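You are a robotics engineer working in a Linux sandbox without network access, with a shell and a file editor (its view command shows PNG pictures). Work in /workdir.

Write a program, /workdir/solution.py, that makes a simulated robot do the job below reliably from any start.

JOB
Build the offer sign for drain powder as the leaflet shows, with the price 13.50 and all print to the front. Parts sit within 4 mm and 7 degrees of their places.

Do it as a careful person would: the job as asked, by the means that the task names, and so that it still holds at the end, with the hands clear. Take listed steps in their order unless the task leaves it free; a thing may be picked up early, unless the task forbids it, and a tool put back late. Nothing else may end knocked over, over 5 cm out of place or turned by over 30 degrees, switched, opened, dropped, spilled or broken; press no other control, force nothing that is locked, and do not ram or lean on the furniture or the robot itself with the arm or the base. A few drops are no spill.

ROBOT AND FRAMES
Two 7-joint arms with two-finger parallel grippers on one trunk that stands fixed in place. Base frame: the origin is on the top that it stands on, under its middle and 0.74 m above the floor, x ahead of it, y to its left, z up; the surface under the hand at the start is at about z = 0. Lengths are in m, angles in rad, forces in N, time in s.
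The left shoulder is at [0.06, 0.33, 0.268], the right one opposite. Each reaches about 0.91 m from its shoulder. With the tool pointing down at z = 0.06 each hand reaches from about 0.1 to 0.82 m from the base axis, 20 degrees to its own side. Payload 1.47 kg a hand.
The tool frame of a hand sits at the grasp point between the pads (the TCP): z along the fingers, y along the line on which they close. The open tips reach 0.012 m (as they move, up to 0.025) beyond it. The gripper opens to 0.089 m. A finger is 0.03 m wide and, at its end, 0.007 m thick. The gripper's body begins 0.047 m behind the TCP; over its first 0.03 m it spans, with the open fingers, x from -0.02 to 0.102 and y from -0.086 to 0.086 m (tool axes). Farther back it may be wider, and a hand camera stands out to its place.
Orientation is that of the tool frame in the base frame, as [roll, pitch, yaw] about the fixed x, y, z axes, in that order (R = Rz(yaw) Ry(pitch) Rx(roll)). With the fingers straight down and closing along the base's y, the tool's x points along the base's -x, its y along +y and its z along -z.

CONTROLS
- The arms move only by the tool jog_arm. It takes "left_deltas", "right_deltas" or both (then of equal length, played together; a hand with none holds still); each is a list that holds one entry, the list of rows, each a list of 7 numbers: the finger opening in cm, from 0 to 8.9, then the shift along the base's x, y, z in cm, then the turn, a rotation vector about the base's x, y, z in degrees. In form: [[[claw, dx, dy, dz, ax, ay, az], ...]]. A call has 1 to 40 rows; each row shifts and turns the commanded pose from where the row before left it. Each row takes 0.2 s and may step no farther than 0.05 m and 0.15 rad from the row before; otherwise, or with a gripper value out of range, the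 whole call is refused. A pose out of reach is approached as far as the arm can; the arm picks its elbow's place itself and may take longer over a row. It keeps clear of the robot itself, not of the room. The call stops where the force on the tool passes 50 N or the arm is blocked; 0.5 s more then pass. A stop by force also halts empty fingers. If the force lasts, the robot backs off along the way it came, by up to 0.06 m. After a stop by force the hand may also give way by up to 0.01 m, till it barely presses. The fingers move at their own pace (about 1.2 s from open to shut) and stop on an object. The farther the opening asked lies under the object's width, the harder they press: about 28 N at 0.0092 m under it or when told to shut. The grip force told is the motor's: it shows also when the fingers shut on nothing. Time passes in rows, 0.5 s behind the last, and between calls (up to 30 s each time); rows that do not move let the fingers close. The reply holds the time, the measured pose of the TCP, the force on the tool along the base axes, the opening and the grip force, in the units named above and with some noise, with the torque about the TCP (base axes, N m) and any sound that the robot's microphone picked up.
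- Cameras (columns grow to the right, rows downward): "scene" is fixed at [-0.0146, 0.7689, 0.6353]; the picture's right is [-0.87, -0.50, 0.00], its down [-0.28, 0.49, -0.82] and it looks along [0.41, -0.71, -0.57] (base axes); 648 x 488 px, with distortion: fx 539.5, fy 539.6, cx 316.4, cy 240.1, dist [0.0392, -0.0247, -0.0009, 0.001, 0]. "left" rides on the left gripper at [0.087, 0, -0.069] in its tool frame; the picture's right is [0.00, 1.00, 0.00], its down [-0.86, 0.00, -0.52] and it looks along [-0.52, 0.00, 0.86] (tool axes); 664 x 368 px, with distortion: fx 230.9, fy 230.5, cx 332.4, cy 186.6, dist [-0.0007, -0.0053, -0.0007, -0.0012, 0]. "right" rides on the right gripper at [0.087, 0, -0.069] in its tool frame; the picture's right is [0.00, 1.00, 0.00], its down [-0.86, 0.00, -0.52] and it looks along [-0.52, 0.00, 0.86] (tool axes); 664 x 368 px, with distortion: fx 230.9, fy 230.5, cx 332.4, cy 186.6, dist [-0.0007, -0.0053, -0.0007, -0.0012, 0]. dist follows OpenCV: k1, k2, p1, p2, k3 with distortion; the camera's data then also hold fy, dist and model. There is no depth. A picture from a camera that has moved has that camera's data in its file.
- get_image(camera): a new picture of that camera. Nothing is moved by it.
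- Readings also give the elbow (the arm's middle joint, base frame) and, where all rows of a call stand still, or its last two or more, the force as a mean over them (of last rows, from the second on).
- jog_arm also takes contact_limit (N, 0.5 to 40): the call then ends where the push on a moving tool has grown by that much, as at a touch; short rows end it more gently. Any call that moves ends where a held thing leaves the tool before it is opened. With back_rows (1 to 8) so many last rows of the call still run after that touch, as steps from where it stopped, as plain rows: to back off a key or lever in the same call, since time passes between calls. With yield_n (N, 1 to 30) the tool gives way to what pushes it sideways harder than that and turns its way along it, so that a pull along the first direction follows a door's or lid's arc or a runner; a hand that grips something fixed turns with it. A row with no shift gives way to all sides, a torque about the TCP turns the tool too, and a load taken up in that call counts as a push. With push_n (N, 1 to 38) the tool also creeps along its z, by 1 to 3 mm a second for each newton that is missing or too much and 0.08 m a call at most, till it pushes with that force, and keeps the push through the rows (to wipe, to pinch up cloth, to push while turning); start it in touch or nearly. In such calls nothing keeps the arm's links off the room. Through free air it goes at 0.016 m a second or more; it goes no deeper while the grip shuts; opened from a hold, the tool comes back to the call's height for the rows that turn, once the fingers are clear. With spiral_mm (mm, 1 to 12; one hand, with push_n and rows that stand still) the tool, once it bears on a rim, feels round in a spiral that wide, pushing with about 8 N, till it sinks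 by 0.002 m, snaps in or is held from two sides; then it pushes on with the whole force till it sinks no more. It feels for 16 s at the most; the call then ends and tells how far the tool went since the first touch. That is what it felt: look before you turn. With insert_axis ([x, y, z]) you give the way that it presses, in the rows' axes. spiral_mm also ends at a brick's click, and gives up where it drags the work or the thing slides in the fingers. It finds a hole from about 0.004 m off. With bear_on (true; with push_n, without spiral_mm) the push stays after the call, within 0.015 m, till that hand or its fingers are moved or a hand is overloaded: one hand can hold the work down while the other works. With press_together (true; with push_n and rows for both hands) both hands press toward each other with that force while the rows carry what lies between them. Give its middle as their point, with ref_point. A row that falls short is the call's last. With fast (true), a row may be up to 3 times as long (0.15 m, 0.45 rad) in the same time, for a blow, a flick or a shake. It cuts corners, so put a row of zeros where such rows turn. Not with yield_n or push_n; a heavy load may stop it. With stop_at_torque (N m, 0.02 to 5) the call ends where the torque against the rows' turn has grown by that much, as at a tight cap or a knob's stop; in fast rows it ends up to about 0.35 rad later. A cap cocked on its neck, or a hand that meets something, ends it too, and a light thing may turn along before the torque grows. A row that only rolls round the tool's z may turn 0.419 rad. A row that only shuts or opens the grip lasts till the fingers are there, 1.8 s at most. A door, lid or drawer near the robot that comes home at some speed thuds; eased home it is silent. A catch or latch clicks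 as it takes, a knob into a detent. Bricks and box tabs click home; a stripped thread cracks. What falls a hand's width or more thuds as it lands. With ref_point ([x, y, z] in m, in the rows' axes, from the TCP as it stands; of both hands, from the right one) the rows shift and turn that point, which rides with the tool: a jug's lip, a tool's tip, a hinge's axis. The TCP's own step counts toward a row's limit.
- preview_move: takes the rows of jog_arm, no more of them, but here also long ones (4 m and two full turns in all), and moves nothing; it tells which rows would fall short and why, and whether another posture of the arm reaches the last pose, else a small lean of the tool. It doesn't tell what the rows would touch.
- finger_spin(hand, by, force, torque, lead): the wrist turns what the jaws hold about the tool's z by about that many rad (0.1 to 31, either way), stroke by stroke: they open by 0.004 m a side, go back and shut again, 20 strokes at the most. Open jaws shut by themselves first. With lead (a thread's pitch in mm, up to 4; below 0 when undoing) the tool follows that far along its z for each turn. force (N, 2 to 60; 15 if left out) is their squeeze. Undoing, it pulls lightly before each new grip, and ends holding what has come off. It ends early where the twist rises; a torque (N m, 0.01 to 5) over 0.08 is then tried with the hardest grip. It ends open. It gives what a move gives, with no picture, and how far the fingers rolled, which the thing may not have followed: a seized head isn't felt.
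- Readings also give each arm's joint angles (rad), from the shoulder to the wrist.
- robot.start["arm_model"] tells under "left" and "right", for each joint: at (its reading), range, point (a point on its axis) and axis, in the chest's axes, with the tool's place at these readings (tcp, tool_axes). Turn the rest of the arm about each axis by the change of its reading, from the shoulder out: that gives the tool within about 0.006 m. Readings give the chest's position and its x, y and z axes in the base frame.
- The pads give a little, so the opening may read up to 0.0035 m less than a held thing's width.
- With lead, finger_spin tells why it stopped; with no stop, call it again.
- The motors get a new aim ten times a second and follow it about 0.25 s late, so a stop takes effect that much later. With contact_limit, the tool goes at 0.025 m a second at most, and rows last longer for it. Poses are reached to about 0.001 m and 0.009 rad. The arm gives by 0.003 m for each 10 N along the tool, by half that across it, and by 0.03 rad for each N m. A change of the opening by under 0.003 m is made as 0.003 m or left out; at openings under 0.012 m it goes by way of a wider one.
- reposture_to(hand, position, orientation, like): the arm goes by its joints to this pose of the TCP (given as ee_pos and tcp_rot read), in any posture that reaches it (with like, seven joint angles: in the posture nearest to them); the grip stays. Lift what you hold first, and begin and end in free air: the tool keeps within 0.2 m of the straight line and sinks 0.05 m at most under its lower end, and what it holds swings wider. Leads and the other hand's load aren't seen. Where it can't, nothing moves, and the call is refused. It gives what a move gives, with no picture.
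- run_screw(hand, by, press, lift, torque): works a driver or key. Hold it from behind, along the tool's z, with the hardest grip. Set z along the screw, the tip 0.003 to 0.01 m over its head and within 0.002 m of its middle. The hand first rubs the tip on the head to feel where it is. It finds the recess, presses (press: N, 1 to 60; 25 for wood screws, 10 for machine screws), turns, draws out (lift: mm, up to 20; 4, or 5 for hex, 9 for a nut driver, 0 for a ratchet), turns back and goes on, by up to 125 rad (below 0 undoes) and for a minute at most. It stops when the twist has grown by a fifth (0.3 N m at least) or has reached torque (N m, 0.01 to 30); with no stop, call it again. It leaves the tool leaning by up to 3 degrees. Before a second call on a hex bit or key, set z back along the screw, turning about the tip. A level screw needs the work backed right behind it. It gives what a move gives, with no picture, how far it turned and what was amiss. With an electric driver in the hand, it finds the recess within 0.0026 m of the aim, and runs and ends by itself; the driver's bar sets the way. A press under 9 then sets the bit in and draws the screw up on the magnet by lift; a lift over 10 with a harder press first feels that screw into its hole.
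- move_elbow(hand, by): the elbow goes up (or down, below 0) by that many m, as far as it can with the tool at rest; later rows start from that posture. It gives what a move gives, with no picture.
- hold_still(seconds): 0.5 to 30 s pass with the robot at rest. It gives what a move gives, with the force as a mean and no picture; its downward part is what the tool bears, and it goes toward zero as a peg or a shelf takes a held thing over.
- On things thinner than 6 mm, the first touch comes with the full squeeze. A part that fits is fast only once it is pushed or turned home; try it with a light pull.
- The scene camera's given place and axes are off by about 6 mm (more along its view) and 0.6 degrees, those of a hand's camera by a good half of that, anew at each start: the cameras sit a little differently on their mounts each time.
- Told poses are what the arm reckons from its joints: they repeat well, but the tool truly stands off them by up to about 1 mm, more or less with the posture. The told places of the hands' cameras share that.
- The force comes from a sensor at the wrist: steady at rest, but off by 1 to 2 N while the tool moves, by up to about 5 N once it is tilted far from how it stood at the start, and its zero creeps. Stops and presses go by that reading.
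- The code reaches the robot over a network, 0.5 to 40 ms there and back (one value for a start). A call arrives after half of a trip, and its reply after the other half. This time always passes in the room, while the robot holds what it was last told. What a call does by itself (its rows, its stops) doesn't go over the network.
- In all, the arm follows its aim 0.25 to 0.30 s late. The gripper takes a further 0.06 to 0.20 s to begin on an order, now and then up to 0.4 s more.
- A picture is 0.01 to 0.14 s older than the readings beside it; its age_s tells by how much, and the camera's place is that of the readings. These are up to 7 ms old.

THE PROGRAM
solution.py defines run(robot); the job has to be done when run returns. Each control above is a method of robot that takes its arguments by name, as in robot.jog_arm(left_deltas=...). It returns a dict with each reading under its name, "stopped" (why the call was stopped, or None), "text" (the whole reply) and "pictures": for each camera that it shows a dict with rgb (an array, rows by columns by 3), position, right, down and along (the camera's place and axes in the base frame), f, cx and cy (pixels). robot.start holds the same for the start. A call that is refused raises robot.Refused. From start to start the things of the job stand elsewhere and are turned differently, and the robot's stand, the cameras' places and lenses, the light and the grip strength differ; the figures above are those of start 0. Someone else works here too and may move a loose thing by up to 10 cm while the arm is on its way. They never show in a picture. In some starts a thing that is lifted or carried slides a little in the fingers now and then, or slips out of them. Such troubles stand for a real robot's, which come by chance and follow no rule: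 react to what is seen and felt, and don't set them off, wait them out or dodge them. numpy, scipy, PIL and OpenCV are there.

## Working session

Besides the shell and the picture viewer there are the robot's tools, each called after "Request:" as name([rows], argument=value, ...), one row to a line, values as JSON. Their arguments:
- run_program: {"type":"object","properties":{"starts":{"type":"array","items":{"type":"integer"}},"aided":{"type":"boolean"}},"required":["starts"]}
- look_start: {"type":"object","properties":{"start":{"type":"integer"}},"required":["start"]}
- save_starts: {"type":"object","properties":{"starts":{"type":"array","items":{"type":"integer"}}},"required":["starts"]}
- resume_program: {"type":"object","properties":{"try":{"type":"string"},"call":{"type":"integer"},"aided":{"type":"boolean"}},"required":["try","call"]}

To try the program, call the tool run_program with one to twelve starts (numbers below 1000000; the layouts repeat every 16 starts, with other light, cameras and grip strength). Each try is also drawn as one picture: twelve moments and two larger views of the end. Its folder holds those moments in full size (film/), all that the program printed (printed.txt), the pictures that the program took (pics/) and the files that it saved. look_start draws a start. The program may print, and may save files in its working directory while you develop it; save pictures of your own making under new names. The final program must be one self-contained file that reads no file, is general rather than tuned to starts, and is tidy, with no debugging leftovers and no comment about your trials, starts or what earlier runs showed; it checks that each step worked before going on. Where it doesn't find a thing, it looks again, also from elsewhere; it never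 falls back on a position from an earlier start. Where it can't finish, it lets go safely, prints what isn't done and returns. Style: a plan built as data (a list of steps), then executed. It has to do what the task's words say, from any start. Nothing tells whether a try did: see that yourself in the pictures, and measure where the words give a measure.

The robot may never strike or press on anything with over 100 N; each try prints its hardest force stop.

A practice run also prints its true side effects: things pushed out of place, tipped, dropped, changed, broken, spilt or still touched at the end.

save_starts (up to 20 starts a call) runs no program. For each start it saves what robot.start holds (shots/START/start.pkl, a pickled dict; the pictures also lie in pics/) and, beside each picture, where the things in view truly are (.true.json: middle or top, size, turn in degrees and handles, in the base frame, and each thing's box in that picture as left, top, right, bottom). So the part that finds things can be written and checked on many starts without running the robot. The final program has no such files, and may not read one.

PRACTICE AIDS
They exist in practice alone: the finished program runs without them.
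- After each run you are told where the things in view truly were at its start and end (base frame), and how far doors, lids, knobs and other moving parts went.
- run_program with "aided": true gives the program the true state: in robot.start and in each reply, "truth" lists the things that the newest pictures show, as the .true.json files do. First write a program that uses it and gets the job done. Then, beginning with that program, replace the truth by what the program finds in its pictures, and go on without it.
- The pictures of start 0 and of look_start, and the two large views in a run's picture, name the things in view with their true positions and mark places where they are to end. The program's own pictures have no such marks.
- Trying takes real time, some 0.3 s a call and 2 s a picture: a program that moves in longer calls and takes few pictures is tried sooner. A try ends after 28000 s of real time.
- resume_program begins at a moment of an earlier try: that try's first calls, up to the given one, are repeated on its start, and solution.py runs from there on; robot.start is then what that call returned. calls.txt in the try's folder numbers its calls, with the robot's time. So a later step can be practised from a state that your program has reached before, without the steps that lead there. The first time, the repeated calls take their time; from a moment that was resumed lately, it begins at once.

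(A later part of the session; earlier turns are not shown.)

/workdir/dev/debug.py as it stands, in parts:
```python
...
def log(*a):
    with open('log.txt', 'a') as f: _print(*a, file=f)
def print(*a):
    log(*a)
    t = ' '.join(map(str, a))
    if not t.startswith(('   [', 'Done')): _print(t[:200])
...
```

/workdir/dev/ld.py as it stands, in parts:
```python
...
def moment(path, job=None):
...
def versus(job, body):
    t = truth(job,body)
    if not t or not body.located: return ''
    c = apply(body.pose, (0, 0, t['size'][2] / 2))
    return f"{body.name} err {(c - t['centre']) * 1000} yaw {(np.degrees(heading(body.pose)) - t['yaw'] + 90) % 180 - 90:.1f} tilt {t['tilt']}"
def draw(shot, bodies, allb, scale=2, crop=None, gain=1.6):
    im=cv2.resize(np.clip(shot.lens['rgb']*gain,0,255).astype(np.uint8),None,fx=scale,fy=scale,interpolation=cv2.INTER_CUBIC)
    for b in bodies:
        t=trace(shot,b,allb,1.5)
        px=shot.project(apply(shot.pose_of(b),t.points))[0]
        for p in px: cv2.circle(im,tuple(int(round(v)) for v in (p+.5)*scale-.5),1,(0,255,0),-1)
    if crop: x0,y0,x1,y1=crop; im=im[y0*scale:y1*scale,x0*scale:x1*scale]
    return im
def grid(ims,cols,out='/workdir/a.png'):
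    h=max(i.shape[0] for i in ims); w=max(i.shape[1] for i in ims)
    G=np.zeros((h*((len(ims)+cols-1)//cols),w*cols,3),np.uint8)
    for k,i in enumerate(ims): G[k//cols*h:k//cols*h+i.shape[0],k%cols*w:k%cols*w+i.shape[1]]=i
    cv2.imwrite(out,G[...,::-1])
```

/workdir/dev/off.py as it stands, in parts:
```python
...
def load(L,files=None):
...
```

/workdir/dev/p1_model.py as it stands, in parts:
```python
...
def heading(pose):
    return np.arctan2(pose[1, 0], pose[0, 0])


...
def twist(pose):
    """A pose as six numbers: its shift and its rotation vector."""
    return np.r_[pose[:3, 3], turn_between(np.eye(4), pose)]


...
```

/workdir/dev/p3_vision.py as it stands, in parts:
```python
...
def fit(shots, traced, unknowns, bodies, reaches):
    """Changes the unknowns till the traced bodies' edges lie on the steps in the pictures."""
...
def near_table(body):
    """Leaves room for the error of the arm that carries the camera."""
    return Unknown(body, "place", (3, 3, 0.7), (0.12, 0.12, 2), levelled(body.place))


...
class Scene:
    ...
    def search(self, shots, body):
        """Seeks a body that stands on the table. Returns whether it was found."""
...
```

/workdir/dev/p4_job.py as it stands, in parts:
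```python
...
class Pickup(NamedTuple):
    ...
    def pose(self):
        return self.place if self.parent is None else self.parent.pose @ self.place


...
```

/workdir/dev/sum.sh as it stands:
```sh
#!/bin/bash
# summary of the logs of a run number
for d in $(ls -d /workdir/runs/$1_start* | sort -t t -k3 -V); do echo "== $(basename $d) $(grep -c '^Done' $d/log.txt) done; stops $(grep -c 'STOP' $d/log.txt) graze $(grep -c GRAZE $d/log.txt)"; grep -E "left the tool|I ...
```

```bash
cd /workdir
dev/sum.sh 026 170 | sed 's/stopped in row/r/; s/; the commanded pose is now.*\[\(.*\)\] \[/ [/' | cut -c1-190
```

```text
== 026_start16 5 done; stops 11 graze 0
   [181] follow_held False 0.32 head err [-1.8  1.9 15.3] yaw -0.1 tilt 0
   [184] reposture_to STOP stopped (left hand): the held thing left the tool; the commanded pose is no [ 0.1 -0.2  0.2] [ 160.2 -140.3  227.5] w 0.0 t 275.4
While fitting the head: the left arm was stopped: stopped (left hand): the held thing left the tool; the commanded pose is now the measured one.
   [192] seek SEEK found head in None
   [264] jog_arm STOP r 1 (left hand): the held thing left the tool; the commanded p [0.3 0.2 0.3] [381.6 452.2 110.1] w 0.0 t 392.3
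While fitting the figure 3: the left hand was stopped: r 1 (left hand): the held thing left the tool; the commanded pose is now the measured one.
   [271] seek SEEK found figure 3 in figure holder
   [285] jog_arm STOP r 5 (left hand): the held thing left the tool; the commanded p [0.2 0.3 0. ] [380.7 453.3 215. ] w 0.0 t 424.0
While fitting the figure 3: the left hand was stopped: r 5 (left hand): the held thing left the tool; the commanded pose is now the measured one.
   [292] shows_front False figure 3 [ 2.1  9.8 28.1 13.5 15.  24.3 -1.5]
   [297] shows_front False figure 3 [ 8.4  8.9 32.7 19.7 17.3 18.1  0. ]
   [302] shows_front False figure 3 [ 1.7  8.5 32.6 27.  21.2 24.5  7.5]
   [308] shows_front False figure 3 [ 0.  -0.8 -8.   1.1  0.8  0.8  1.9]
   [311] shows_front False figure 3 [  2.9   3.4  -7.4  -9.4   6.2 -14.2   2.1]
   [314] shows_front False figure 3 [  3.4   2.9  -3.7  -2.2  11.  -10.4   0.7]
Stopped: the figure 3 is neither in its holder nor in its seat. Not done: fit the figure 3, fit the figure 5, fit the figure 0, fit the offer card, check the sign.
== 026_start17 8 done; stops 42 graze 0
While fitting the offer card: the offer card did not go in.
While fitting the offer card: the offer card did not go in.
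While fitting the offer card: the offer card did not meet the head.
While fitting the offer card: the offer card did not meet the head.
While fitting the offer card: the offer card did not meet the head.
While fitting the offer card: the offer card did not meet the head.
Stopped: it failed 6 times. Not done: fit the offer card, check the sign.
   [598] set_down PUTBACK [ 415.2 -239.2]
== 026_start18 3 done; stops 5 graze 0
   [149] jog_arm STOP r 5 (left hand): the held thing left the tool; the commanded p [0.2 0.2 0. ] [  63.2 -156.8  203.4] w 0.0015 t 228.0
While fitting the head: the left hand was stopped: r 5 (left hand): the held thing left the tool; the commanded pose is now the measured one.
   [157] seek SEEK found head in None
While fitting the head: no hand reaches the head.
While fitting the head: no hand reaches the head.
While fitting the head: no hand reaches the head.
While fitting the head: no hand reaches the head.
While fitting the head: no hand reaches the head.
Stopped: it failed 6 times. Not done: fit the head, fit the figure 1, fit the figure 3, fit the figure 5, fit the figure 0, fit the offer card, check the sign.
== 026_start19 10 done; stops 13 graze 0
== 026_start21 10 done; stops 9 graze 0
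   [163] follow_held False 0.92 head err [-1.7  1.3 -1.8] yaw -0.8 tilt 11
   [171] set_down PUTBACK [ 160. -200.]
While fitting the head: the head had shifted in the fingers.
== 026_start23 10 done; stops 14 graze 0
   [138] jog_arm STOP r 3 (left hand): the held thing left the tool; the commanded p [ 0.3  0.  -0.3] [  34.3 -147.1   68.4] w 0.0017 t 220.5
While fitting the head: the left hand was stopped: r 3 (left hand): the held thing left the tool; the commanded pose is now the measured one.
   [147] seek SEEK found head in None
== 026_start24 10 done; stops 10 graze 0
== 026_start25 10 done; stops 8 graze 0
== 026_start26 3 done; stops 5 graze 0
   [175] jog_arm STOP r 4 (left hand): the held thing left the tool; the commanded p [-0.1  0.  -0.3] [332.2  -0.5 203.1] w 0.0011 t 268.6
While fitting the head: the left hand was stopped: r 4 (left hand): the held thing left the tool; the commanded pose is now the measured one.
   [180] shows False head 0.16 head err [-132.9   13.9  117. ] yaw -30.7 tilt 90
   [183] shows False head 0.41 head err [-133.2   14.   117.2] yaw -30.8 tilt 90
   [186] shows False head 0.42 head err [-133.7   14.1  117. ] yaw -30.8 tilt 90
   [192] seek SEEK found head in None
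   [209] follow False head by [0. 0. 0.] 0.00 head err [-3.9  3.   3.1] yaw 0.3 tilt 90 |
While fitting the head: the head was not where it had been.
While fitting the head: the fingers did not close on the head.
While fitting the head: the fingers did not close on the head.
While fitting the head: the fingers did not close on the head.
While fitting the head: the fingers did not close on the head.
Stopped: it failed 6 times. Not done: fit the head, fit the figure 1, fit the figure 3, fit the figure 5, fit the figure 0, fit the offer card, check the sign.
== 026_start27 10 done; stops 14 graze 0
   [148] can_move CANNOT left [ 207.  -345.8   34. ]
   [157] follow False head by [0. 0. 0.] 0.03 head err [49.1 51.3 -1. ] yaw -0.6 tilt 0 |
While fitting the head: the head was not where it had been.
   [195] follow_held False 0.94 head err [-1.4  0.4  0.9] yaw -0.2 tilt 20
   [199] INEXACT right [ 148.5 -424.5  293.8] [ 149.7 -429.7  296.3] [1.4 1.3 2.6] t: 339.2
   [205] set_down PUTBACK [ 158.5 -396.2]
While fitting the head: the head had shifted in the fingers.
   [235] follow_held False 0.27 head err [-0.8 -0.8  0.2] yaw -1.2 tilt 25
   [245] set_down PUTBACK [ 156.3 -396.8]
While fitting the head: the head had shifted in the fingers.
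   [275] follow_held False 0.97 head err [-0.8  0.2  0.3] yaw -0.5 tilt 22
   [279] INEXACT right [ 145.2 -426.1  298. ] [ 147.  -431.7  300.9] [1.3 1.5 2.7] t: 498.4
   [280] INEXACT right [ 145.2 -426.1  241.6] [ 146.2 -428.7  243.4] [-0.1  0.6  1.7] t: 499.4
   [285] set_down PUTBACK [ 155.3 -397.8]
While fitting the head: the head had shifted in the fingers.
   [306] jog_arm STOP r 3 (right hand): the held thing left the tool; the commanded  [ 0.3  0.5 -0.6] [ 143.2 -426.1   68.6] w 0.0011 t 557.8
While fitting the head: the right hand was stopped: r 3 (right hand): the held thing left the tool; the commanded pose is now the measured one.
   [317] seek SEEK found head in None
== 026_start28 10 done; stops 8 graze 0
== 026_start30 10 done; stops 8 graze 0
```

```bash
cd /workdir && f(){ sed 's/stopped in row/r/; s/the force on the tool changed by as much as/touch/; s/; the commanded p[a-z ]*//' | cut -c1-170; }; echo 16; grep -A45 "Done: fit the post" runs/026_start16/log.txt | f; echo 18; grep -A12 "Done: fit the post" runs/026_start18/log.txt | f; echo 26;  grep -A12 "Done: fit the post" runs/026_start26/log.txt | f
```

```text
16
Done: fit the post.
   [156] choose_hold head left shift 0 pitch 0 x 1
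   [172] follow True head by [-1.7 -0.4 -0.2] 0.95 head err [-0.5  0.2 -0.2] yaw -0.2 tilt 0 |
   [175] follow True head by [-0.1  0.1  0. ] 0.98 head err [-0.6  0.2 -0.2] yaw -0.2 tilt 0 |
   [181] held head err [-0.3  1.4 23.1] yaw -0.2 tilt 0 w 0.034
   [181] follow_held False 0.32 head err [-1.8  1.9 15.3] yaw -0.1 tilt 0
   [184] reposture_to STOP stopped (left hand): the held thing left the tool[ 0.1 -0.2  0.2] [ 160.2 -140.3  227.5] w 0.0 t 275.4
While fitting the head: the left arm was stopped: stopped (left hand): the held thing left the tool.
   [192] search True head 0.90 head err [-0.2  0.2 -0. ] yaw 0.3 tilt 0
   [192] seek SEEK found head in None
   [192] choose_hold head left shift 0 pitch 0 x 1
   [197] follow True head by [-0.6 -0.1 -0.2] 0.95 head err [-0.8  0.1 -0.2] yaw 0.3 tilt 0 |
   [200] follow True head by [ 0.1 -0.1 -0.2] 0.98 head err [-0.7 -0.  -0.4] yaw 0.3 tilt 0 |
   [206] held head err [-0.7  0.3  0.3] yaw 0.3 tilt 0 w 0.034
   [206] follow_held True 0.77 head err [-1.1  0.1  0.7] yaw 0.3 tilt 0
   [211] held head err [-0.4  0.3 -0.2] yaw 0.0 tilt 0 w 0.034
   [211] follow_held True 0.77 head err [-0.4  0.3 -0.2] yaw 0.0 tilt 0
   [211] follow True base by [-1.2 -1.6 -0.3] 0.89 base err [ 0.1 -0.5  0.3] yaw -0.1 tilt 0 | post err [ 0.4 -1.   0.1] yaw 0.2 tilt 0 |
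   [216] jog_arm STOP r 26 (left hand): touch  [0.  0.6 0.5] [334.   48.5 148.1] w 0.034 t 322.9
   [216] insert [0.1 0.9 0.1] t 322.9
   [219] follow True base by [-0.3 -0.1 -0.1] 0.77 base err [-0.2 -0.5  0.2] yaw -0.0 tilt 0 | post err [ 0.1 -1.   0.1] yaw 0.3 tilt 0 |
   [219] shows True head 0.09 head err [ 0.4 -1.3  0.1] yaw 0.3 tilt 0
Done: fit the head.
   [219] choose_hold figure 1 left shift 0 pitch 0 x -1
   [226] follow True figure holder by [0.4 0.1 0.1] 0.92 figure holder err [-0.2  0.7 -0.4] yaw 0.8 tilt 0 |
   [229] follow True figure holder by [ 0.  -0.6  0. ] 0.89 figure holder err [-0.2  0.1 -0.3] yaw 0.5 tilt 0 |
   [240] held figure 1 err [-0.7  0.4  0.1] yaw 0.4 tilt 0 w 0.0048
   [240] follow True base by [0.3 1.3 0.1] 0.95 base err [0.1 0.8 0.3] yaw -0.1 tilt 0 | post err [0.2 0.4 0.2] yaw 0.2 tilt 0 | head err [0.1 0.2 0.2] yaw 0.1 tilt 0 |
   [243] held figure 1 err [-0.2  0.5 -0.4] yaw 0.3 tilt 0 w 0.0048
   [243] follow True base by [-0.1 -0.4 -0. ] 0.91 base err [0.  0.4 0.3] yaw 0.1 tilt 0 | post err [0.1 0.3 0.1] yaw 0.3 tilt 0 | head err [0.1 0.3 0. ] yaw 0.2 tilt 0 |
   [246] jog_arm STOP r 23 (left hand): touch  [0.  0.8 1.1] [323.5 113.1 198.3] w 0.0048 t 365.6
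   [246] insert [-0.3  1.3 -1.9] t 365.6
   [249] follow True base by [-0.1  0.5  0. ] 0.97 base err [-0.1  0.8  0.3] yaw 0.1 tilt 0 | post err [-0.   0.7  0.1] yaw 0.3 tilt 0 | head err [-0.1  0.7  0. ] yaw 0.1
   [249] shows True figure 1 0.75 figure 1 err [-0.6 -0.7 -0. ] yaw 0.1 tilt 0
Done: fit the figure 1.
   [249] choose_hold figure 3 left shift 0 pitch 0 x -1
   [256] follow True figure holder by [-0.3  1.4  0.7] 0.89 figure holder err [0.4 1.5 0.4] yaw -0.4 tilt 0 |
   [259] follow True figure holder by [ 0.  -1.  -0.7] 0.91 figure holder err [ 0.5  0.6 -0.3] yaw -0.4 tilt 0 |
   [264] jog_arm STOP r 1 (left hand): the held thing left the tool[0.3 0.2 0.3] [381.6 452.2 110.1] w 0.0 t 392.3
While fitting the figure 3: the left hand was stopped: r 1 (left hand): the held thing left the tool.
   [271] follow True figure holder by [-0.4  0.2 -0.6] 0.94 figure holder err [ 0.1  0.8 -1. ] yaw -0.3 tilt 0 |
   [271] shows True figure 3 1.00 figure 3 err [ 0.5  0.1 -1. ] yaw -0.3 tilt 0
   [271] shows_front True figure 3 [25.6 50.  46.8 82.5 44.6 34.  60.6]
   [271] seek SEEK found figure 3 in figure holder
   [271] choose_hold figure 3 left shift 0 pitch 0 x -1
   [277] follow True figure holder by [0.  0.6 0.8] 0.84 figure holder err [ 0.1  1.4 -0.2] yaw -0.1 tilt 0 |
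18
Done: fit the post.
   [135] choose_hold head left shift -30 pitch 0 x -1
   [141] follow True head by [ 1.4 -1.1 -0.2] 0.94 head err [ 1.1 -0.3 -0.2] yaw -0.5 tilt 0 |
   [144] follow True head by [-0.1 -0.3 -0. ] 0.97 head err [ 1.  -0.6 -0.2] yaw -0.7 tilt 0 |
   [149] jog_arm STOP r 5 (left hand): the held thing left the tool[0.2 0.2 0. ] [  63.2 -156.8  203.4] w 0.0015 t 228.0
While fitting the head: the left hand was stopped: r 5 (left hand): the held thing left the tool.
   [157] search True head 0.82 head err [ 1.9 -0.2 -0. ] yaw -0.1 tilt 0
   [157] seek SEEK found head in None
While fitting the head: no hand reaches the head.
While fitting the head: no hand reaches the head.
While fitting the head: no hand reaches the head.
While fitting the head: no hand reaches the head.
While fitting the head: no hand reaches the head.
26
Done: fit the post.
   [144] choose_hold head left shift 0 pitch 0 x -1
   [160] follow True head by [-2.4  0.8 -0.6] 0.95 head err [-1.4  1.2 -0.6] yaw 0.3 tilt 0 |
   [163] follow True head by [ 0.3 -0.5 -0.2] 0.98 head err [-1.   0.7 -0.8] yaw 0.2 tilt 0 |
   [169] held head err [-0.7 -0.1 -1.4] yaw 0.1 tilt 0 w 0.0341
   [169] follow_held True 0.96 head err [-1.4 -0.1 -0.8] yaw 0.4 tilt 0
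   [174] held head err [ 0.6 -0.4  4. ] yaw 0.1 tilt 0 w 0.0341
   [174] follow_held True 0.98 head err [ 0.1  0.1 -0.7] yaw 0.1 tilt 0
   [174] follow True base by [-1.5 -0.2 -0.6] 0.88 base err [-0.4 -0.  -0.3] yaw 0.4 tilt 0 | post err [ 0.1  0.1 -0.4] yaw 0.4 tilt 0 |
   [175] jog_arm STOP r 4 (left hand): the held thing left the tool[-0.1  0.  -0.3] [332.2  -0.5 203.1] w 0.0011 t 268.6
While fitting the head: the left hand was stopped: r 4 (left hand): the held thing left the tool.
   [180] follow True base by [-0.4  0.5  0.4] 0.98 base err [-0.8  0.5  0.1] yaw 0.3 tilt 0 | post err [-0.3  0.8  0. ] yaw 0.3 tilt 0 |
   [180] shows False head 0.16 head err [-132.9   13.9  117. ] yaw -30.7 tilt 90
```

```bash
cd /workdir && f(){ sed 's/stopped in row/r/; s/the force on the tool changed by as much as/touch/; s/; the commanded p[a-z ]*//' | cut -c1-150; }; grep -A32 "Done: fit the figure 0" runs/026_start17/log.txt | f; tail -22 runs/026_start17/log.txt | f
```

```text
Done: fit the figure 0.
   [293] choose_hold offer card right shift 0 pitch 0 x -1
   [308] follow True card holder by [-1.9  1.2 -0.2] 0.94 card holder err [-1.8  0.5 -0.3] yaw 0.0 tilt 0 |
   [311] follow True card holder by [ 0.3 -0.8 -0.2] 0.93 card holder err [-1.5 -0.3 -0.6] yaw 0.0 tilt 0 |
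   [321] held offer card err [-0.5 -0.5 -0.6] yaw -0.2 tilt 1 w 0.0029
   [321] follow True base by [-3.5  0.  -0.3] 0.93 base err [-2.9 -0.2 -0.2] yaw -0.3 tilt 0 | post err [-2.4 -0.3 -0.4] yaw -0.3 tilt 0 | head err [-
   [324] held offer card err [-1.   0.2 -1. ] yaw -0.2 tilt 0 w 0.0029
   [324] follow True base by [0.5 0.4 0.5] 0.91 base err [-2.4  0.2  0.2] yaw -0.3 tilt 0 | post err [-2.5 -0.1 -0. ] yaw -0.7 tilt 0 | head err [-3. 
   [327] jog_arm STOP r 11 (right hand): touch [0.3 0.  0.5] [337.4  97.9 272.1] w 0.0029 t 500.7
   [331] jog_arm STOP r 24 (right hand): touch [0.4 0.4 1. ] [340.6  97.3 256. ] w 0.0029 t 509.1
   [335] held offer card err [ 0.2 -1.1 15.9] yaw -0.0 tilt 1 w 0.0029
   [335] follow True base by [ 0.  -0.3 -0.1] 0.84 base err [-2.4 -0.1  0.1] yaw -0.4 tilt 0 | post err [-1.8 -0.6 -0.1] yaw -1.0 tilt 1 | head err [-
   [338] jog_arm STOP r 9 (right hand): touch  [0.6 0.1 0.7] [336.7  96.6 256.3] w 0.0029 t 516.0
   [342] held offer card err [-1.1 -0.3 15.6] yaw 0.6 tilt 1 w 0.0029
   [342] follow True base by [ 0.1 -0.  -0.2] 0.91 base err [-2.2 -0.1 -0.1] yaw -0.4 tilt 0 | post err [-2.4 -0.7 -0.4] yaw -1.3 tilt 2 | head err [-
   [345] jog_arm STOP r 9 (right hand): touch  [2.1 0.6 0.5] [332.1  95.9 256.6] w 0.0029 t 523.0
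   [349] held offer card err [-0.7 -0.6 15.9] yaw -0.1 tilt 3 w 0.0029
   [349] follow True base by [-0.1 -0.4  0.3] 0.91 base err [-2.3 -0.5  0.2] yaw -0.4 tilt 0 | post err [-1.4 -1.2 -0.2] yaw -1.1 tilt 2 | head err [-
   [352] jog_arm STOP r 9 (right hand): touch  [1.6 0.5 0.4] [332.6  95.  256.4] w 0.0029 t 529.8
   [356] held offer card err [-1.  -0.8 15.8] yaw -0.4 tilt 3 w 0.0029
   [356] follow True base by [-0.2  0.3  0. ] 0.79 base err [-2.5 -0.2  0.2] yaw -0.4 tilt 0 | post err [-1.9 -0.3 -0.2] yaw -1.0 tilt 2 | head err [-
   [359] jog_arm STOP r 10 (right hand): touch [2.7 0.8 0. ] [330.3  94.6 256.7] w 0.0029 t 536.8
   [363] held offer card err [-1.  -0.4 16.2] yaw 0.4 tilt 3 w 0.0029
   [363] follow True base by [-0.1 -0.2 -0.2] 0.92 base err [-2.6 -0.4  0. ] yaw -0.4 tilt 0 | post err [-2.8 -0.3 -0.5] yaw -1.8 tilt 2 | head err [-
   [366] jog_arm STOP r 9 (right hand): touch  [3.2 0.5 0.2] [329.2  94.1 256.5] w 0.0031 t 543.7
   [370] held offer card err [-1.5 -0.9 15.8] yaw -0.1 tilt 4 w 0.0031
   [370] follow True base by [ 0.3 -0.1  0.2] 0.89 base err [-2.3 -0.5  0.2] yaw -0.4 tilt 0 | post err [-2.3 -0.6 -0.2] yaw -1.0 tilt 3 | head err [-
   [373] jog_arm STOP r 10 (right hand): touch [ 3.4  1.1 -0.2] [328.5  93.3 256.7] w 0.0031 t 550.6
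   [377] held offer card err [-2.1 -1.  16.1] yaw 0.2 tilt 4 w 0.0031
   [377] follow True base by [ 0.1  0.5 -0.2] 0.90 base err [-2.2  0.   0.1] yaw -0.4 tilt 0 | post err [-2.2 -0.2 -0.4] yaw -1.3 tilt 3 | head err [-
   [380] jog_arm STOP r 10 (right hand): touch [ 3.8  0.3 -0.3] [328.6  92.8 256.8] w 0.0031 t 557.8
   [384] held offer card err [-1.5 -0.1 16. ] yaw -0.6 tilt 4 w 0.0031
   [384] follow True base by [ 0.  -0.5  0. ] 0.90 base err [-2.2 -0.4  0.1] yaw -0.4 tilt 0 | post err [-2.2 -0.6 -0.4] yaw -1.7 tilt 3 | head err [-
   [550] jog_arm STOP r 2 (right hand): touch  [0.5 0.3 0.6] [319.8  96.9 320.3] w 0.0029 t 733.0
   [554] held offer card err [ -1.2   0.9 -48.2] yaw 0.7 tilt 6 w 0.0029
   [554] follow True base by [0.3 0.1 0.1] 0.57 base err [-2.3 -0.7  0.3] yaw 0.1 tilt 0 | post err [-6.7 -1.  -0.1] yaw -1.5 tilt 0 | head err [-9.8 
While fitting the offer card: the offer card did not meet the head.
   [562] held offer card err [ -1.8   0.9 -47.9] yaw 0.8 tilt 5 w 0.0029
   [562] follow True base by [-0.5  0.1 -0.3] 0.82 base err [-2.8 -0.6  0.1] yaw 0.2 tilt 0 | post err [-6.9 -1.  -0.4] yaw -1.1 tilt 0 | head err [-9
   [565] held offer card err [ -2.7   0.2 -48.4] yaw 0.7 tilt 4 w 0.0029
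   [565] follow True base by [ 0.4 -0.2  0.2] 0.54 base err [-2.4 -0.8  0.2] yaw 0.2 tilt 0 | post err [-5.3 -1.1 -0.2] yaw -0.1 tilt 0 | head err [-6
While fitting the offer card: the offer card did not meet the head.
   [573] held offer card err [ -3.4   0.3 -47.9] yaw 0.8 tilt 3 w 0.0029
   [573] follow True base by [-0.6  0.3  0. ] 0.56 base err [-2.9 -0.5  0.2] yaw -0.0 tilt 0 | post err [-5.6 -0.9 -0.1] yaw -0.5 tilt 0 | head err [-
   [576] held offer card err [ -2.8  -0.1 -48.1] yaw 0.2 tilt 3 w 0.0029
   [576] follow True base by [ 0.6  0.1 -0.1] 0.80 base err [-2.4 -0.5  0.2] yaw 0.0 tilt 0 | post err [-6.8 -0.9 -0.3] yaw -0.8 tilt 0 | head err [-1
While fitting the offer card: the offer card did not meet the head.
   [584] held offer card err [ -2.6   0.8 -48.4] yaw 0.5 tilt 5 w 0.0029
   [584] follow True base by [-0.9 -0.1 -0.3] 0.84 base err [-3.3 -0.6 -0.1] yaw 0.1 tilt 0 | post err [-8.2 -0.9 -0.6] yaw 0.1 tilt 0 | head err [-11
   [587] held offer card err [ -1.7   0.2 -48.2] yaw 0.4 tilt 5 w 0.0029
   [587] follow True base by [0.8 0.2 0.5] 0.62 base err [-2.6 -0.4  0.3] yaw 0.2 tilt 0 | post err [-7.5 -0.8 -0.2] yaw 0.2 tilt 0 | head err [-11.2 
While fitting the offer card: the offer card did not meet the head.
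Stopped: it failed 6 times. Not done: fit the offer card, check the sign.
   [596] jog_arm STOP r 38 (right hand): touch [ 0.6 -0.4  0.1] [ 415.7 -239.9  122.9] w 0.0031 t 820.3
   [598] set_down PUTBACK [ 415.2 -239.2]
```

```bash
cd /workdir && cat > dev/slides.py <<'E'
import sys,re,glob
for d in sorted(sum([glob.glob(f'/workdir/runs/{r}_start*') for r in sys.argv[1:]],[]),key=lambda d:(d.split('/')[-1][:3],int(d.split('start')[1]))):
    out=[]; 
    for l in open(d+'/log.txt'):
        if m:=re.search(r'choose_hold (.*?) (left|right) shift (\S+)',l): out.append('| '+{'drain powder card':'c','post':'p','head':'H','offer card':'O'}.get(m[1],m[1][-1]+':')+('' if m[3] in('0','-0') else f'({m[3]})'))
        elif m:=re.search(r'\] held .*err \[(.*?)\].*tilt (\d+)',l):
            z=float(m[1].split()[2]); v=(f'{z:.0f}' if abs(z)>1.7 else '.')+(f'/{m[2]}°' if int(m[2])>2 else '')
            if len(out)<2 or out[-1]!=v or out[-2]!=v: out.append(v)
        elif m:=re.search(r'left the tool.*\[(.*?)\] w',l): out.append(f'DROP@{float(m[1].split()[2]):.0f}')
        elif 'follow False' in l and re.search(r' 0\.[0-2]\d ',l): out.append('MOVED')
    print(d.split('/')[-1],' '.join(out)[:230])
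E
python3 dev/slides.py 024 025 026; grep -H -E "left the tool|held" runs/020_start*/log.txt | grep "left the tool" | sed 's/runs.020_//; s/stopped in row/r/; s/; the commanded p[a-z ]*//' | cut -c1-150 | head; grep -H -B6 "left the tool" runs/020_start*/log.txt | grep -o -E "start[0-9]+|(Done|take|hold).{0,50}" | head -30 | tr '\n' ' '
```

```text
024_start4 | c 2 2 | p . . | H(12) . 5/3° | 1: 3 3 | 3: . . | 5: . . 3 3 | 0: . . 2 | O 6 6
024_start15 | c . . | p . . | H(30) . 8/18° 9/8° 10/15° 12/15° 17/19° | H(12)
025_start6 | c . . | p 2 . | H . . | 1: | 1: 3 4 | 3: . . | 5: . . | 0: . . | O . .
025_start15 | c . . | p . . | H(30) MOVED | H . . | 1: | 1: 4 3 | 3: . . | 5: . . | 0: 2 3 | O . .
026_start16 | c . . | p . . | H 23 DROP@228 | H . . | 1: . . | 3: DROP@110 | 3: DROP@215
026_start17 | c . . | p . . | H . . | 1: . . | 3: . . | 5: . . | 0: . . | O . . 16 16 16/3° 16/3° 16/4° 16/4° 16/3° ./3° ./3° ./4° ./4° ./5° ./5° ./7° ./7° -48/6° -48/5° -48/4° -48/3° -48/3° -48/5° -48/5°
026_start18 | c(-12) . . | p . . | H(-30) DROP@203
026_start19 | c 3 2 . . | p 2 3 . | H . . | 1: . . | 3: . . | 5: 2 3 | 0: . . | O . .
026_start21 | c . . | p . . | H . -2/11° | H . . | 1: . . | 3: 2 2 | 5: . . | 0: . . | O . 2
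026_start23 | c . . | p . 2 | H DROP@68 | H . . | 1: . . | 3: . . | 5: . . 2 2/3° 2/3° 2/4° | 0: . . | O . .
026_start24 | c 6 7 . | p 2 5 | H . 6 | 1: 3 4 | 3: . . | 5: . . | 0: . . | O 3 2
026_start25 | c . . | p . . | H . . | 1: . . | 3: . . | 5: . . | 0: . . | O . .
026_start26 | c 23 23 . | p 12 12 | H . 4 DROP@203 | H MOVED | H | H | H | H
026_start27 | c . . | p . . | H | H(12) MOVED | H(-30) . 10/20° | H(-30) . 15/25° | H(-30) . 11/22° | H(-30) DROP@69 | H(-30) . 5/5° | 1: . . | 3: 4 4 | 5: 4 4 | 0: . . | O . .
026_start28 | c . . | p . . | H . . | 1: . . | 3: . . | 5: . . | 0: . . | O . .
026_start30 | c . . | p . . | H . 4 | 1: . . | 3: . . | 5: 3/4° 2/4° | 0: . . | O . 6
start15/log.txt:   [90] jog_arm STOP r 3 (right hand): the held thing left the tool; the commanded  [0.1 0.4 0.1] [-0.3  0.  -0.2]
start4/log.txt:   [185] jog_arm STOP r 3 (left hand): the held thing left the tool[ 0.  -0.4 -0.1] [-0.7  0.2  0. ]
start6/log.txt:   [185] jog_arm STOP r 6 (left hand): the held thing left the tool[0.5 0.7 0.5] [-0.7  0.9  0.2]
start15 holder by [ 0.6  1.8 -0.6] 0.98 figure holder err [ 1. start15 Done: find the parts. start15 hold drain powder card right shift 0.0 tool z [ 0.  0. start15 holder by [-0.2 -0.1 -0.2] 1.00 card holder err [-0.3  start15 holder by [0.1 0.  0.5] 1.00 card holder err [-0.1 -1. start15 start15 start4 start4 Done: fit the head. start4 hold figure 1 left shift 0.0 tool z [ 0.  0. -1.] x [- start4 holder by [-0.6 -0.7  0.1] 0.79 figure holder err [-0. start4 holder by [ 0.3 -0.1 -0.4] 0.63 figure holder err [-0. start4 start4 start6 hold head left shift -0.012 tool z [ 0.  0. -1.] x [ 1 start6 start6 hold head left shift -0.03 tool z [ 0.3 -0.  -1. ] x [ start6 start6 
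```

```bash
cd /workdir && cat dev/hv4.py | head -50; for r in 26 28 24; do grep -E "held (drain|post|figure 1|offer)" runs/026_start$r/log.txt | awk '{print $1,$3,$4}' | tr '\n' ' '; echo; done
```

```text
exec(open('/workdir/dev/ld.py').read())
def likely_slide(shot, part, dbg=False):
    """How far a held part has slid down, by the steps that its corners make along its edge in a picture."""
    pose, (width, _, height) = shot.pose_of(part), part.size
    near = np.sign(apply(inverse(pose), shot.camera[:3, 3])[0]) * width / 2
    slides = np.arange(-0.002, 0.032, 0.0002)
    corners = np.array([(near, 0, 0), (near, 0, height), (-near, 0, height)]) - slides[:, None, None] * (0, 0, 1)
    columns, rows = shot.project(apply(pose, corners))[0].T
    line = np.arange(0, shot.image.shape[0], 0.25)
    middle = np.interp(line, *zip(*sorted(zip(rows[:, 0], columns[:, 0]))))
    profile = lookup(shot.image, np.stack([middle + np.array([[-1], [0], [1]]), [line] * 3], axis=-1)).mean(axis=0)
    profile = np.log(profile + 0.1)
    rise = lambda span: np.roll(profile, -span, axis=0) - np.roll(profile, span, axis=0)
    steps = np.linalg.norm(rise(5) - rise(15) / 3, axis=1)
    steps = np.log(np.maximum(steps / 0.03, 1))
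    at = lambda r: np.interp(r, line, steps)
    inside = np.array([steps[(line > a + 5) & (line < b - 5)].max(initial=0) for a, b in rows[:2].T])
    scores = at(rows[0]) * (rows[0] < rows[1]) + at(rows[1]) + 0.5 * at(rows[2]) * (rows[2] < 340) - inside - 20 * np.abs(slides)
    return slides[scores.argmax()], scores.max()
if __name__=='__main__':
    rows=pickle.load(open('/tmp/held.pkl','rb'))
    job=None; out={}
    for p,name in rows:
        job,shot=moment(p,job)
        part=job.held_by(shot.arm)
        if part is None or name=='head': continue
        t=truth(job,part)
        if not t or t['centre'][2]-t['size'][2]/2<0.02: continue
        d=(np.array(t['centre'])-apply(part.pose,(0,0,t['size'][2]/2)))
        part.place=part.place@frame((0,0,d[2]))
        P=part.place; res=[]
        for k in (0,0.003,0.012):
            part.place=P@frame((0,0,k))
            s,sc=likely_slide(shot,part); res.append((s-k)*1000)
        out.setdefault(name.split()[0],[]).append(res)
        if np.abs(res).max()>3: print(p[14:],name,np.array(res),round(sc,1),'d',d@part.pose[:3,:3]*1000,t['tilt'])
    for k,v in out.items(): print(k,len(v),np.median(v,axis=0),np.percentile(np.abs(v),80,axis=0))
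[88] drain powder [91] drain powder [100] drain powder [135] post err [138] post err 
[95] drain powder [98] drain powder [123] post err [126] post err [189] figure 1 [192] figure 1 [314] offer card [317] offer card 
[86] drain powder [89] drain powder [100] drain powder [135] post err [138] post err [201] figure 1 [204] figure 1 [327] offer card [330] offer card 
```

```bash
cd /workdir && cat > dev/t4.py <<'E'
exec(open('/workdir/dev/ld.py').read())
ims=[]
for f in ('26/s088','28/s095','24/s086','26/s135','28/s123','28/s189','28/s314','30/s321'):
    fs=glob.glob(f'runs/026_start{f}.pkl')
    if not fs: continue
    job,shot=moment(fs[0]); 
    im=np.clip(shot.lens['rgb']*1.4,0,255).astype(np.uint8)[::-1,::-1][:,270:395]
    ims.append(cv2.resize(im,None,fx=2,fy=2,interpolation=cv2.INTER_CUBIC))
grid(ims,8)
E
python3 dev/t4.py
```

```text
(no output)
```

View /workdir/a.png

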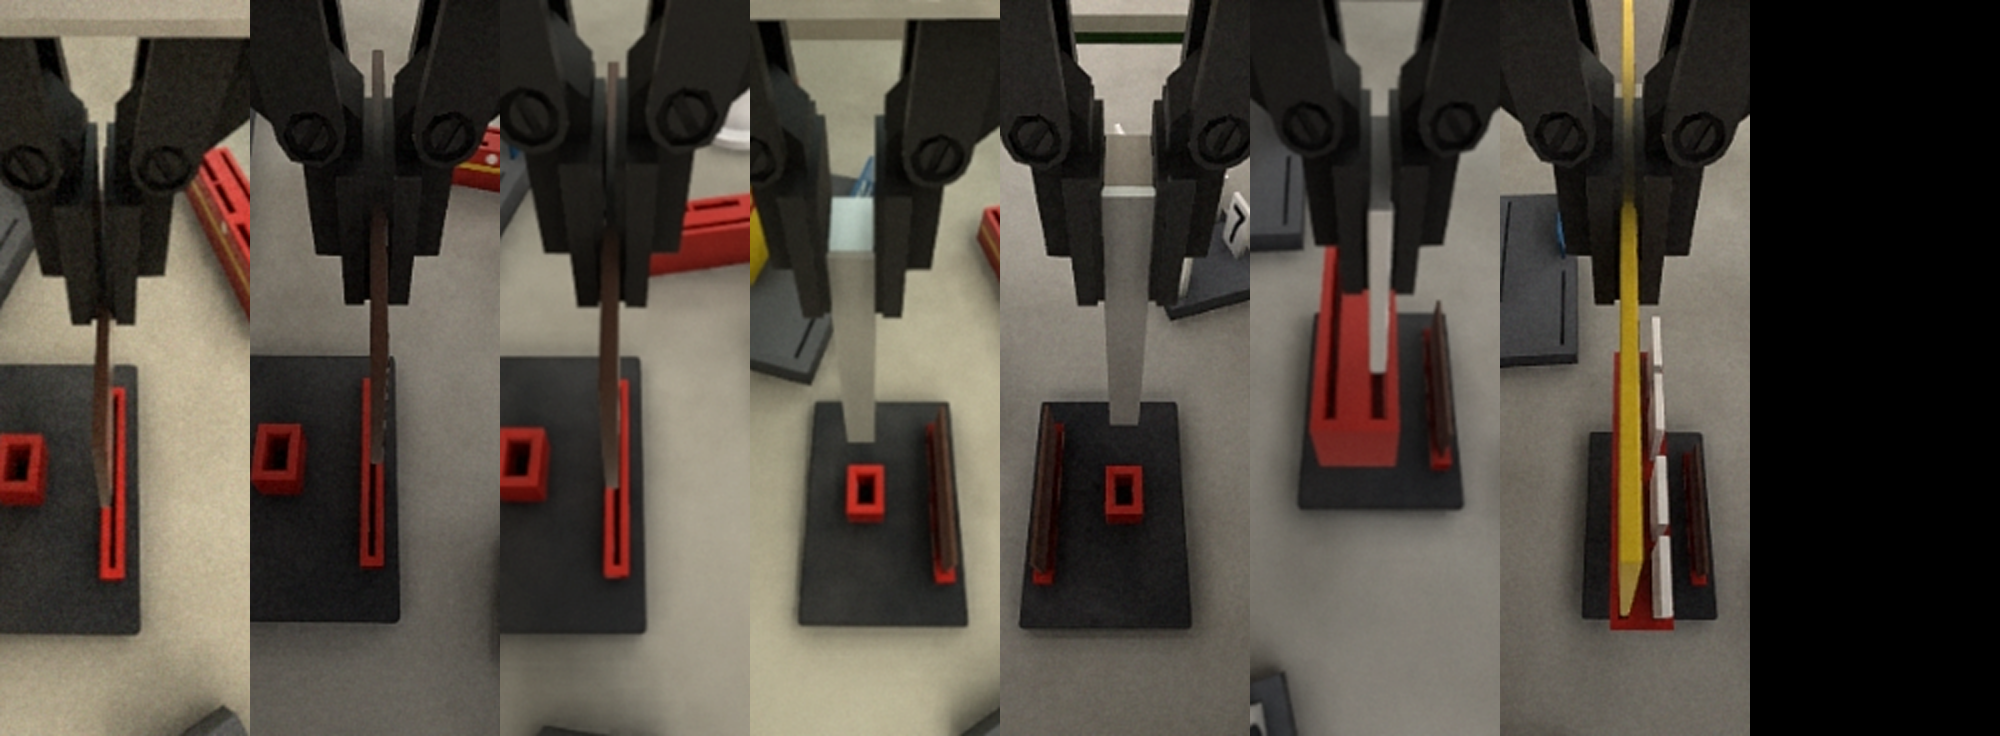

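```bash
cd /workdir
cat > dev/errs.py <<'E'
import sys,re,glob,numpy as np
np.set_printoptions(precision=1, suppress=True, linewidth=200)
for d in sorted(sum([glob.glob(f'/workdir/runs/{r}_start*') for r in sys.argv[1:]],[]),key=lambda d:(d.split('/')[-1][:3],int(d.split('start')[1]))):
    E={'left':[], 'right':[]}; side=None; held=None
    for l in open(d+'/log.txt'):
        if m:=re.search(r'choose_hold (.*?) (left|right)',l): side=m[2]
        elif m:=re.search(r'\[(\d+)\] held .*?err \[(.*?)\]',l): held=m[1],np.array(m[2].split(),float)
        elif (m:=re.search(r'\[(\d+)\] follow True base .*?base err \[(.*?)\]',l)) and held and held[0]==m[1]: E[side].append(np.array(m[2].split(),float)[:2]-held[1][:2])
    print(d.split('/')[-1],*[f'{s} n{len(v)} {np.median(v,axis=0)} max {np.abs(v).max(axis=0)}' for s,v in E.items() if v],sep=' | ')
E
python3 dev/errs.py 026; head -12 runs/026_start17/log.txt | cut -c1-160; ls runs/026_start17/s0[0-8]*.pkl | tr '\n' ' ' | sed 's/runs.026_start17.//g'
```

```text
026_start16 | left n3 [ 0.5 -0.1] max [0.8 0.8] | right n7 [0.7 0.6] max [0.9 1.5]
026_start17 | left n11 [0.1 0. ] max [1.1 1. ] | right n41 [-1.2 -0.1] max [2.6 1.6]
026_start18 | left n5 [0.  0.3] max [0.7 0.7]
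026_start19 | left n9 [-0.5 -0.1] max [0.9 1.1] | right n9 [ 0.5 -0.1] max [0.8 0.8]
026_start21 | left n3 [-0.1  0.8] max [0.9 1.2] | right n12 [-0.2 -0.2] max [0.6 2.1]
026_start23 | left n15 [0.6 0.2] max [1.1 1.1] | right n4 [ 0.4 -0.1] max [1.1 1.6]
026_start24 | left n10 [-0.2  0.6] max [0.9 1.2] | right n6 [ 0.8 -0.2] max [1.2 2.1]
026_start25 | left n7 [-0.1 -0.2] max [0.9 1.2] | right n8 [-0.  -0.2] max [0.7 1.2]
026_start26 | left n4 [-0.5  0. ] max [1.  0.4] | right n2 [ 0.3 -0. ] max [0.3 0.5]
026_start27 | left n4 [ 0.2 -0.1] max [0.4 1.1] | right n11 [-1.3  0. ] max [1.5 4.2]
026_start28 | left n9 [0.3 0.4] max [0.5 1.5] | right n6 [-0.2  0.7] max [0.4 1.2]
026_start30 | left n7 [ 0.3 -0.1] max [1.3 1.5] | right n8 [-0.6  0.3] max [1.3 0.8]
   [13] search True base 0.74 base err [-4.5 -0.9 -0. ] yaw 0.1 tilt 0
   [46] search True base 0.64 base err [ 0.3 -0.1 -0. ] yaw -0.2 tilt 0
   [62] search True head 0.54 head err [-0.8 -0.2  0. ] yaw -0.4 tilt 0
   [62] search True card holder 0.44 card holder err [-2.1  0.1 -0. ] yaw 0.3 tilt 0
   [62] search True figure holder 0.75 figure holder err [ 0.  -0.5 -0. ] yaw 0.2 tilt 0
   [62] search True post holder 0.66 post holder err [-0.4 -0.5  0. ] yaw -0.3 tilt 0
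   [68] follow True figure holder by [-0.7  0.9 -0.4] 0.85 figure holder err [ 0.8  0.3 -0.4] yaw 0.1 tilt 0 |
Done: find the parts.
   [68] choose_hold drain powder card left shift 0 pitch 0 x -1
   [76] follow True card holder by [ 2.7 -0.1 -0.1] 0.78 card holder err [-0.3 -0.5 -0.1] yaw 0.2 tilt 0 |
   [79] follow True card holder by [ 0.4 -0.2 -0.1] 0.94 card holder err [ 0.1 -0.7 -0.2] yaw 0.1 tilt 0 |
   [89] held drain powder card err [-0.3 -0.2  0. ] yaw 0.4 tilt 0 w 0.0029
s010.pkl s013.pkl s017.pkl s023.pkl s029.pkl s043.pkl s046.pkl s050.pkl s056.pkl s062.pkl s068.pkl s076.pkl s079.pkl s089.pkl 
```

```bash
cd /workdir && cat > dev/t5.py <<'E'
exec(open('/workdir/dev/ld.py').read())
d='runs/026_start17/'
job,shot=moment(d+'s324.pkl'); print({a.side:(twist(a.mount)*[1000,1000,1000,57.3,57.3,57.3]).round(2).tolist() for a in job.arms})
ims=[]
for n in (10,13,17,23,29,324):
    job,shot=moment(d+f's{n:03d}.pkl',job)
    if n<324:
        k=pickle.load(open(d+'s068.pkl','rb')); 
        for a in job.arms: a.mount,a.calibrated=k['mounts'][a.side]
        for name,_,_,par,pl in k['kit']:
            if par is None: job.kit[name].place=pl
    b=job.kit['base']; print(n,shot.arm.side,shot.arm.pose[:3,3]*1000,round(np.degrees(heading(shot.arm.pose))),versus(job,b),end=' -> ')
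    im=draw(shot,[x for x in job.scene.bodies if x.parent is None],job.scene.bodies,1,gain=1.3)[::-1,::-1]
    for r in (3,2,1.5): fit([shot],[b],[near_table(b)],job.scene.bodies,(r,))
    print(versus(job,b)); ims.append(im)
grid(ims,2)
E
python3 dev/t5.py
```

```text
{'right': [-0.92, 0.67, -5.04, -0.14, -0.02, 0.59], 'left': [-0.91, 2.4, -5.45, 0.06, -0.25, -0.04]}
10 right [ 320.  -270.   399.7] 0  -> 
13 right [ 250.4 -100.1  399.9] 180 base err [-1.1 -0.3  0. ] yaw -0.4 tilt 0 -> base err [-2.7 -0.5  0.3] yaw -0.3 tilt 0
17 right [315.8  98.6 240.2] -90 base err [-1.1 -0.3  0. ] yaw -0.4 tilt 0 -> base err [-2.1 -0.3  0.5] yaw -0.4 tilt 0
23 right [315.6  98.7 189.5] 0 base err [-1.1 -0.3  0. ] yaw -0.4 tilt 0 -> base err [-1.9 -0.7 -0.2] yaw -0.5 tilt 0
29 right [315.6  98.8 169.9] 90 base err [-1.1 -0.3  0. ] yaw -0.4 tilt 0 -> base err [-1.6 -0.6  0. ] yaw -0.3 tilt 0
324 right [338.9  98.3 284.3] 90 base err [-2.9 -0.2 -0.2] yaw -0.3 tilt 0 -> base err [-2.3  0.2  0.4] yaw -0.3 tilt 0
```

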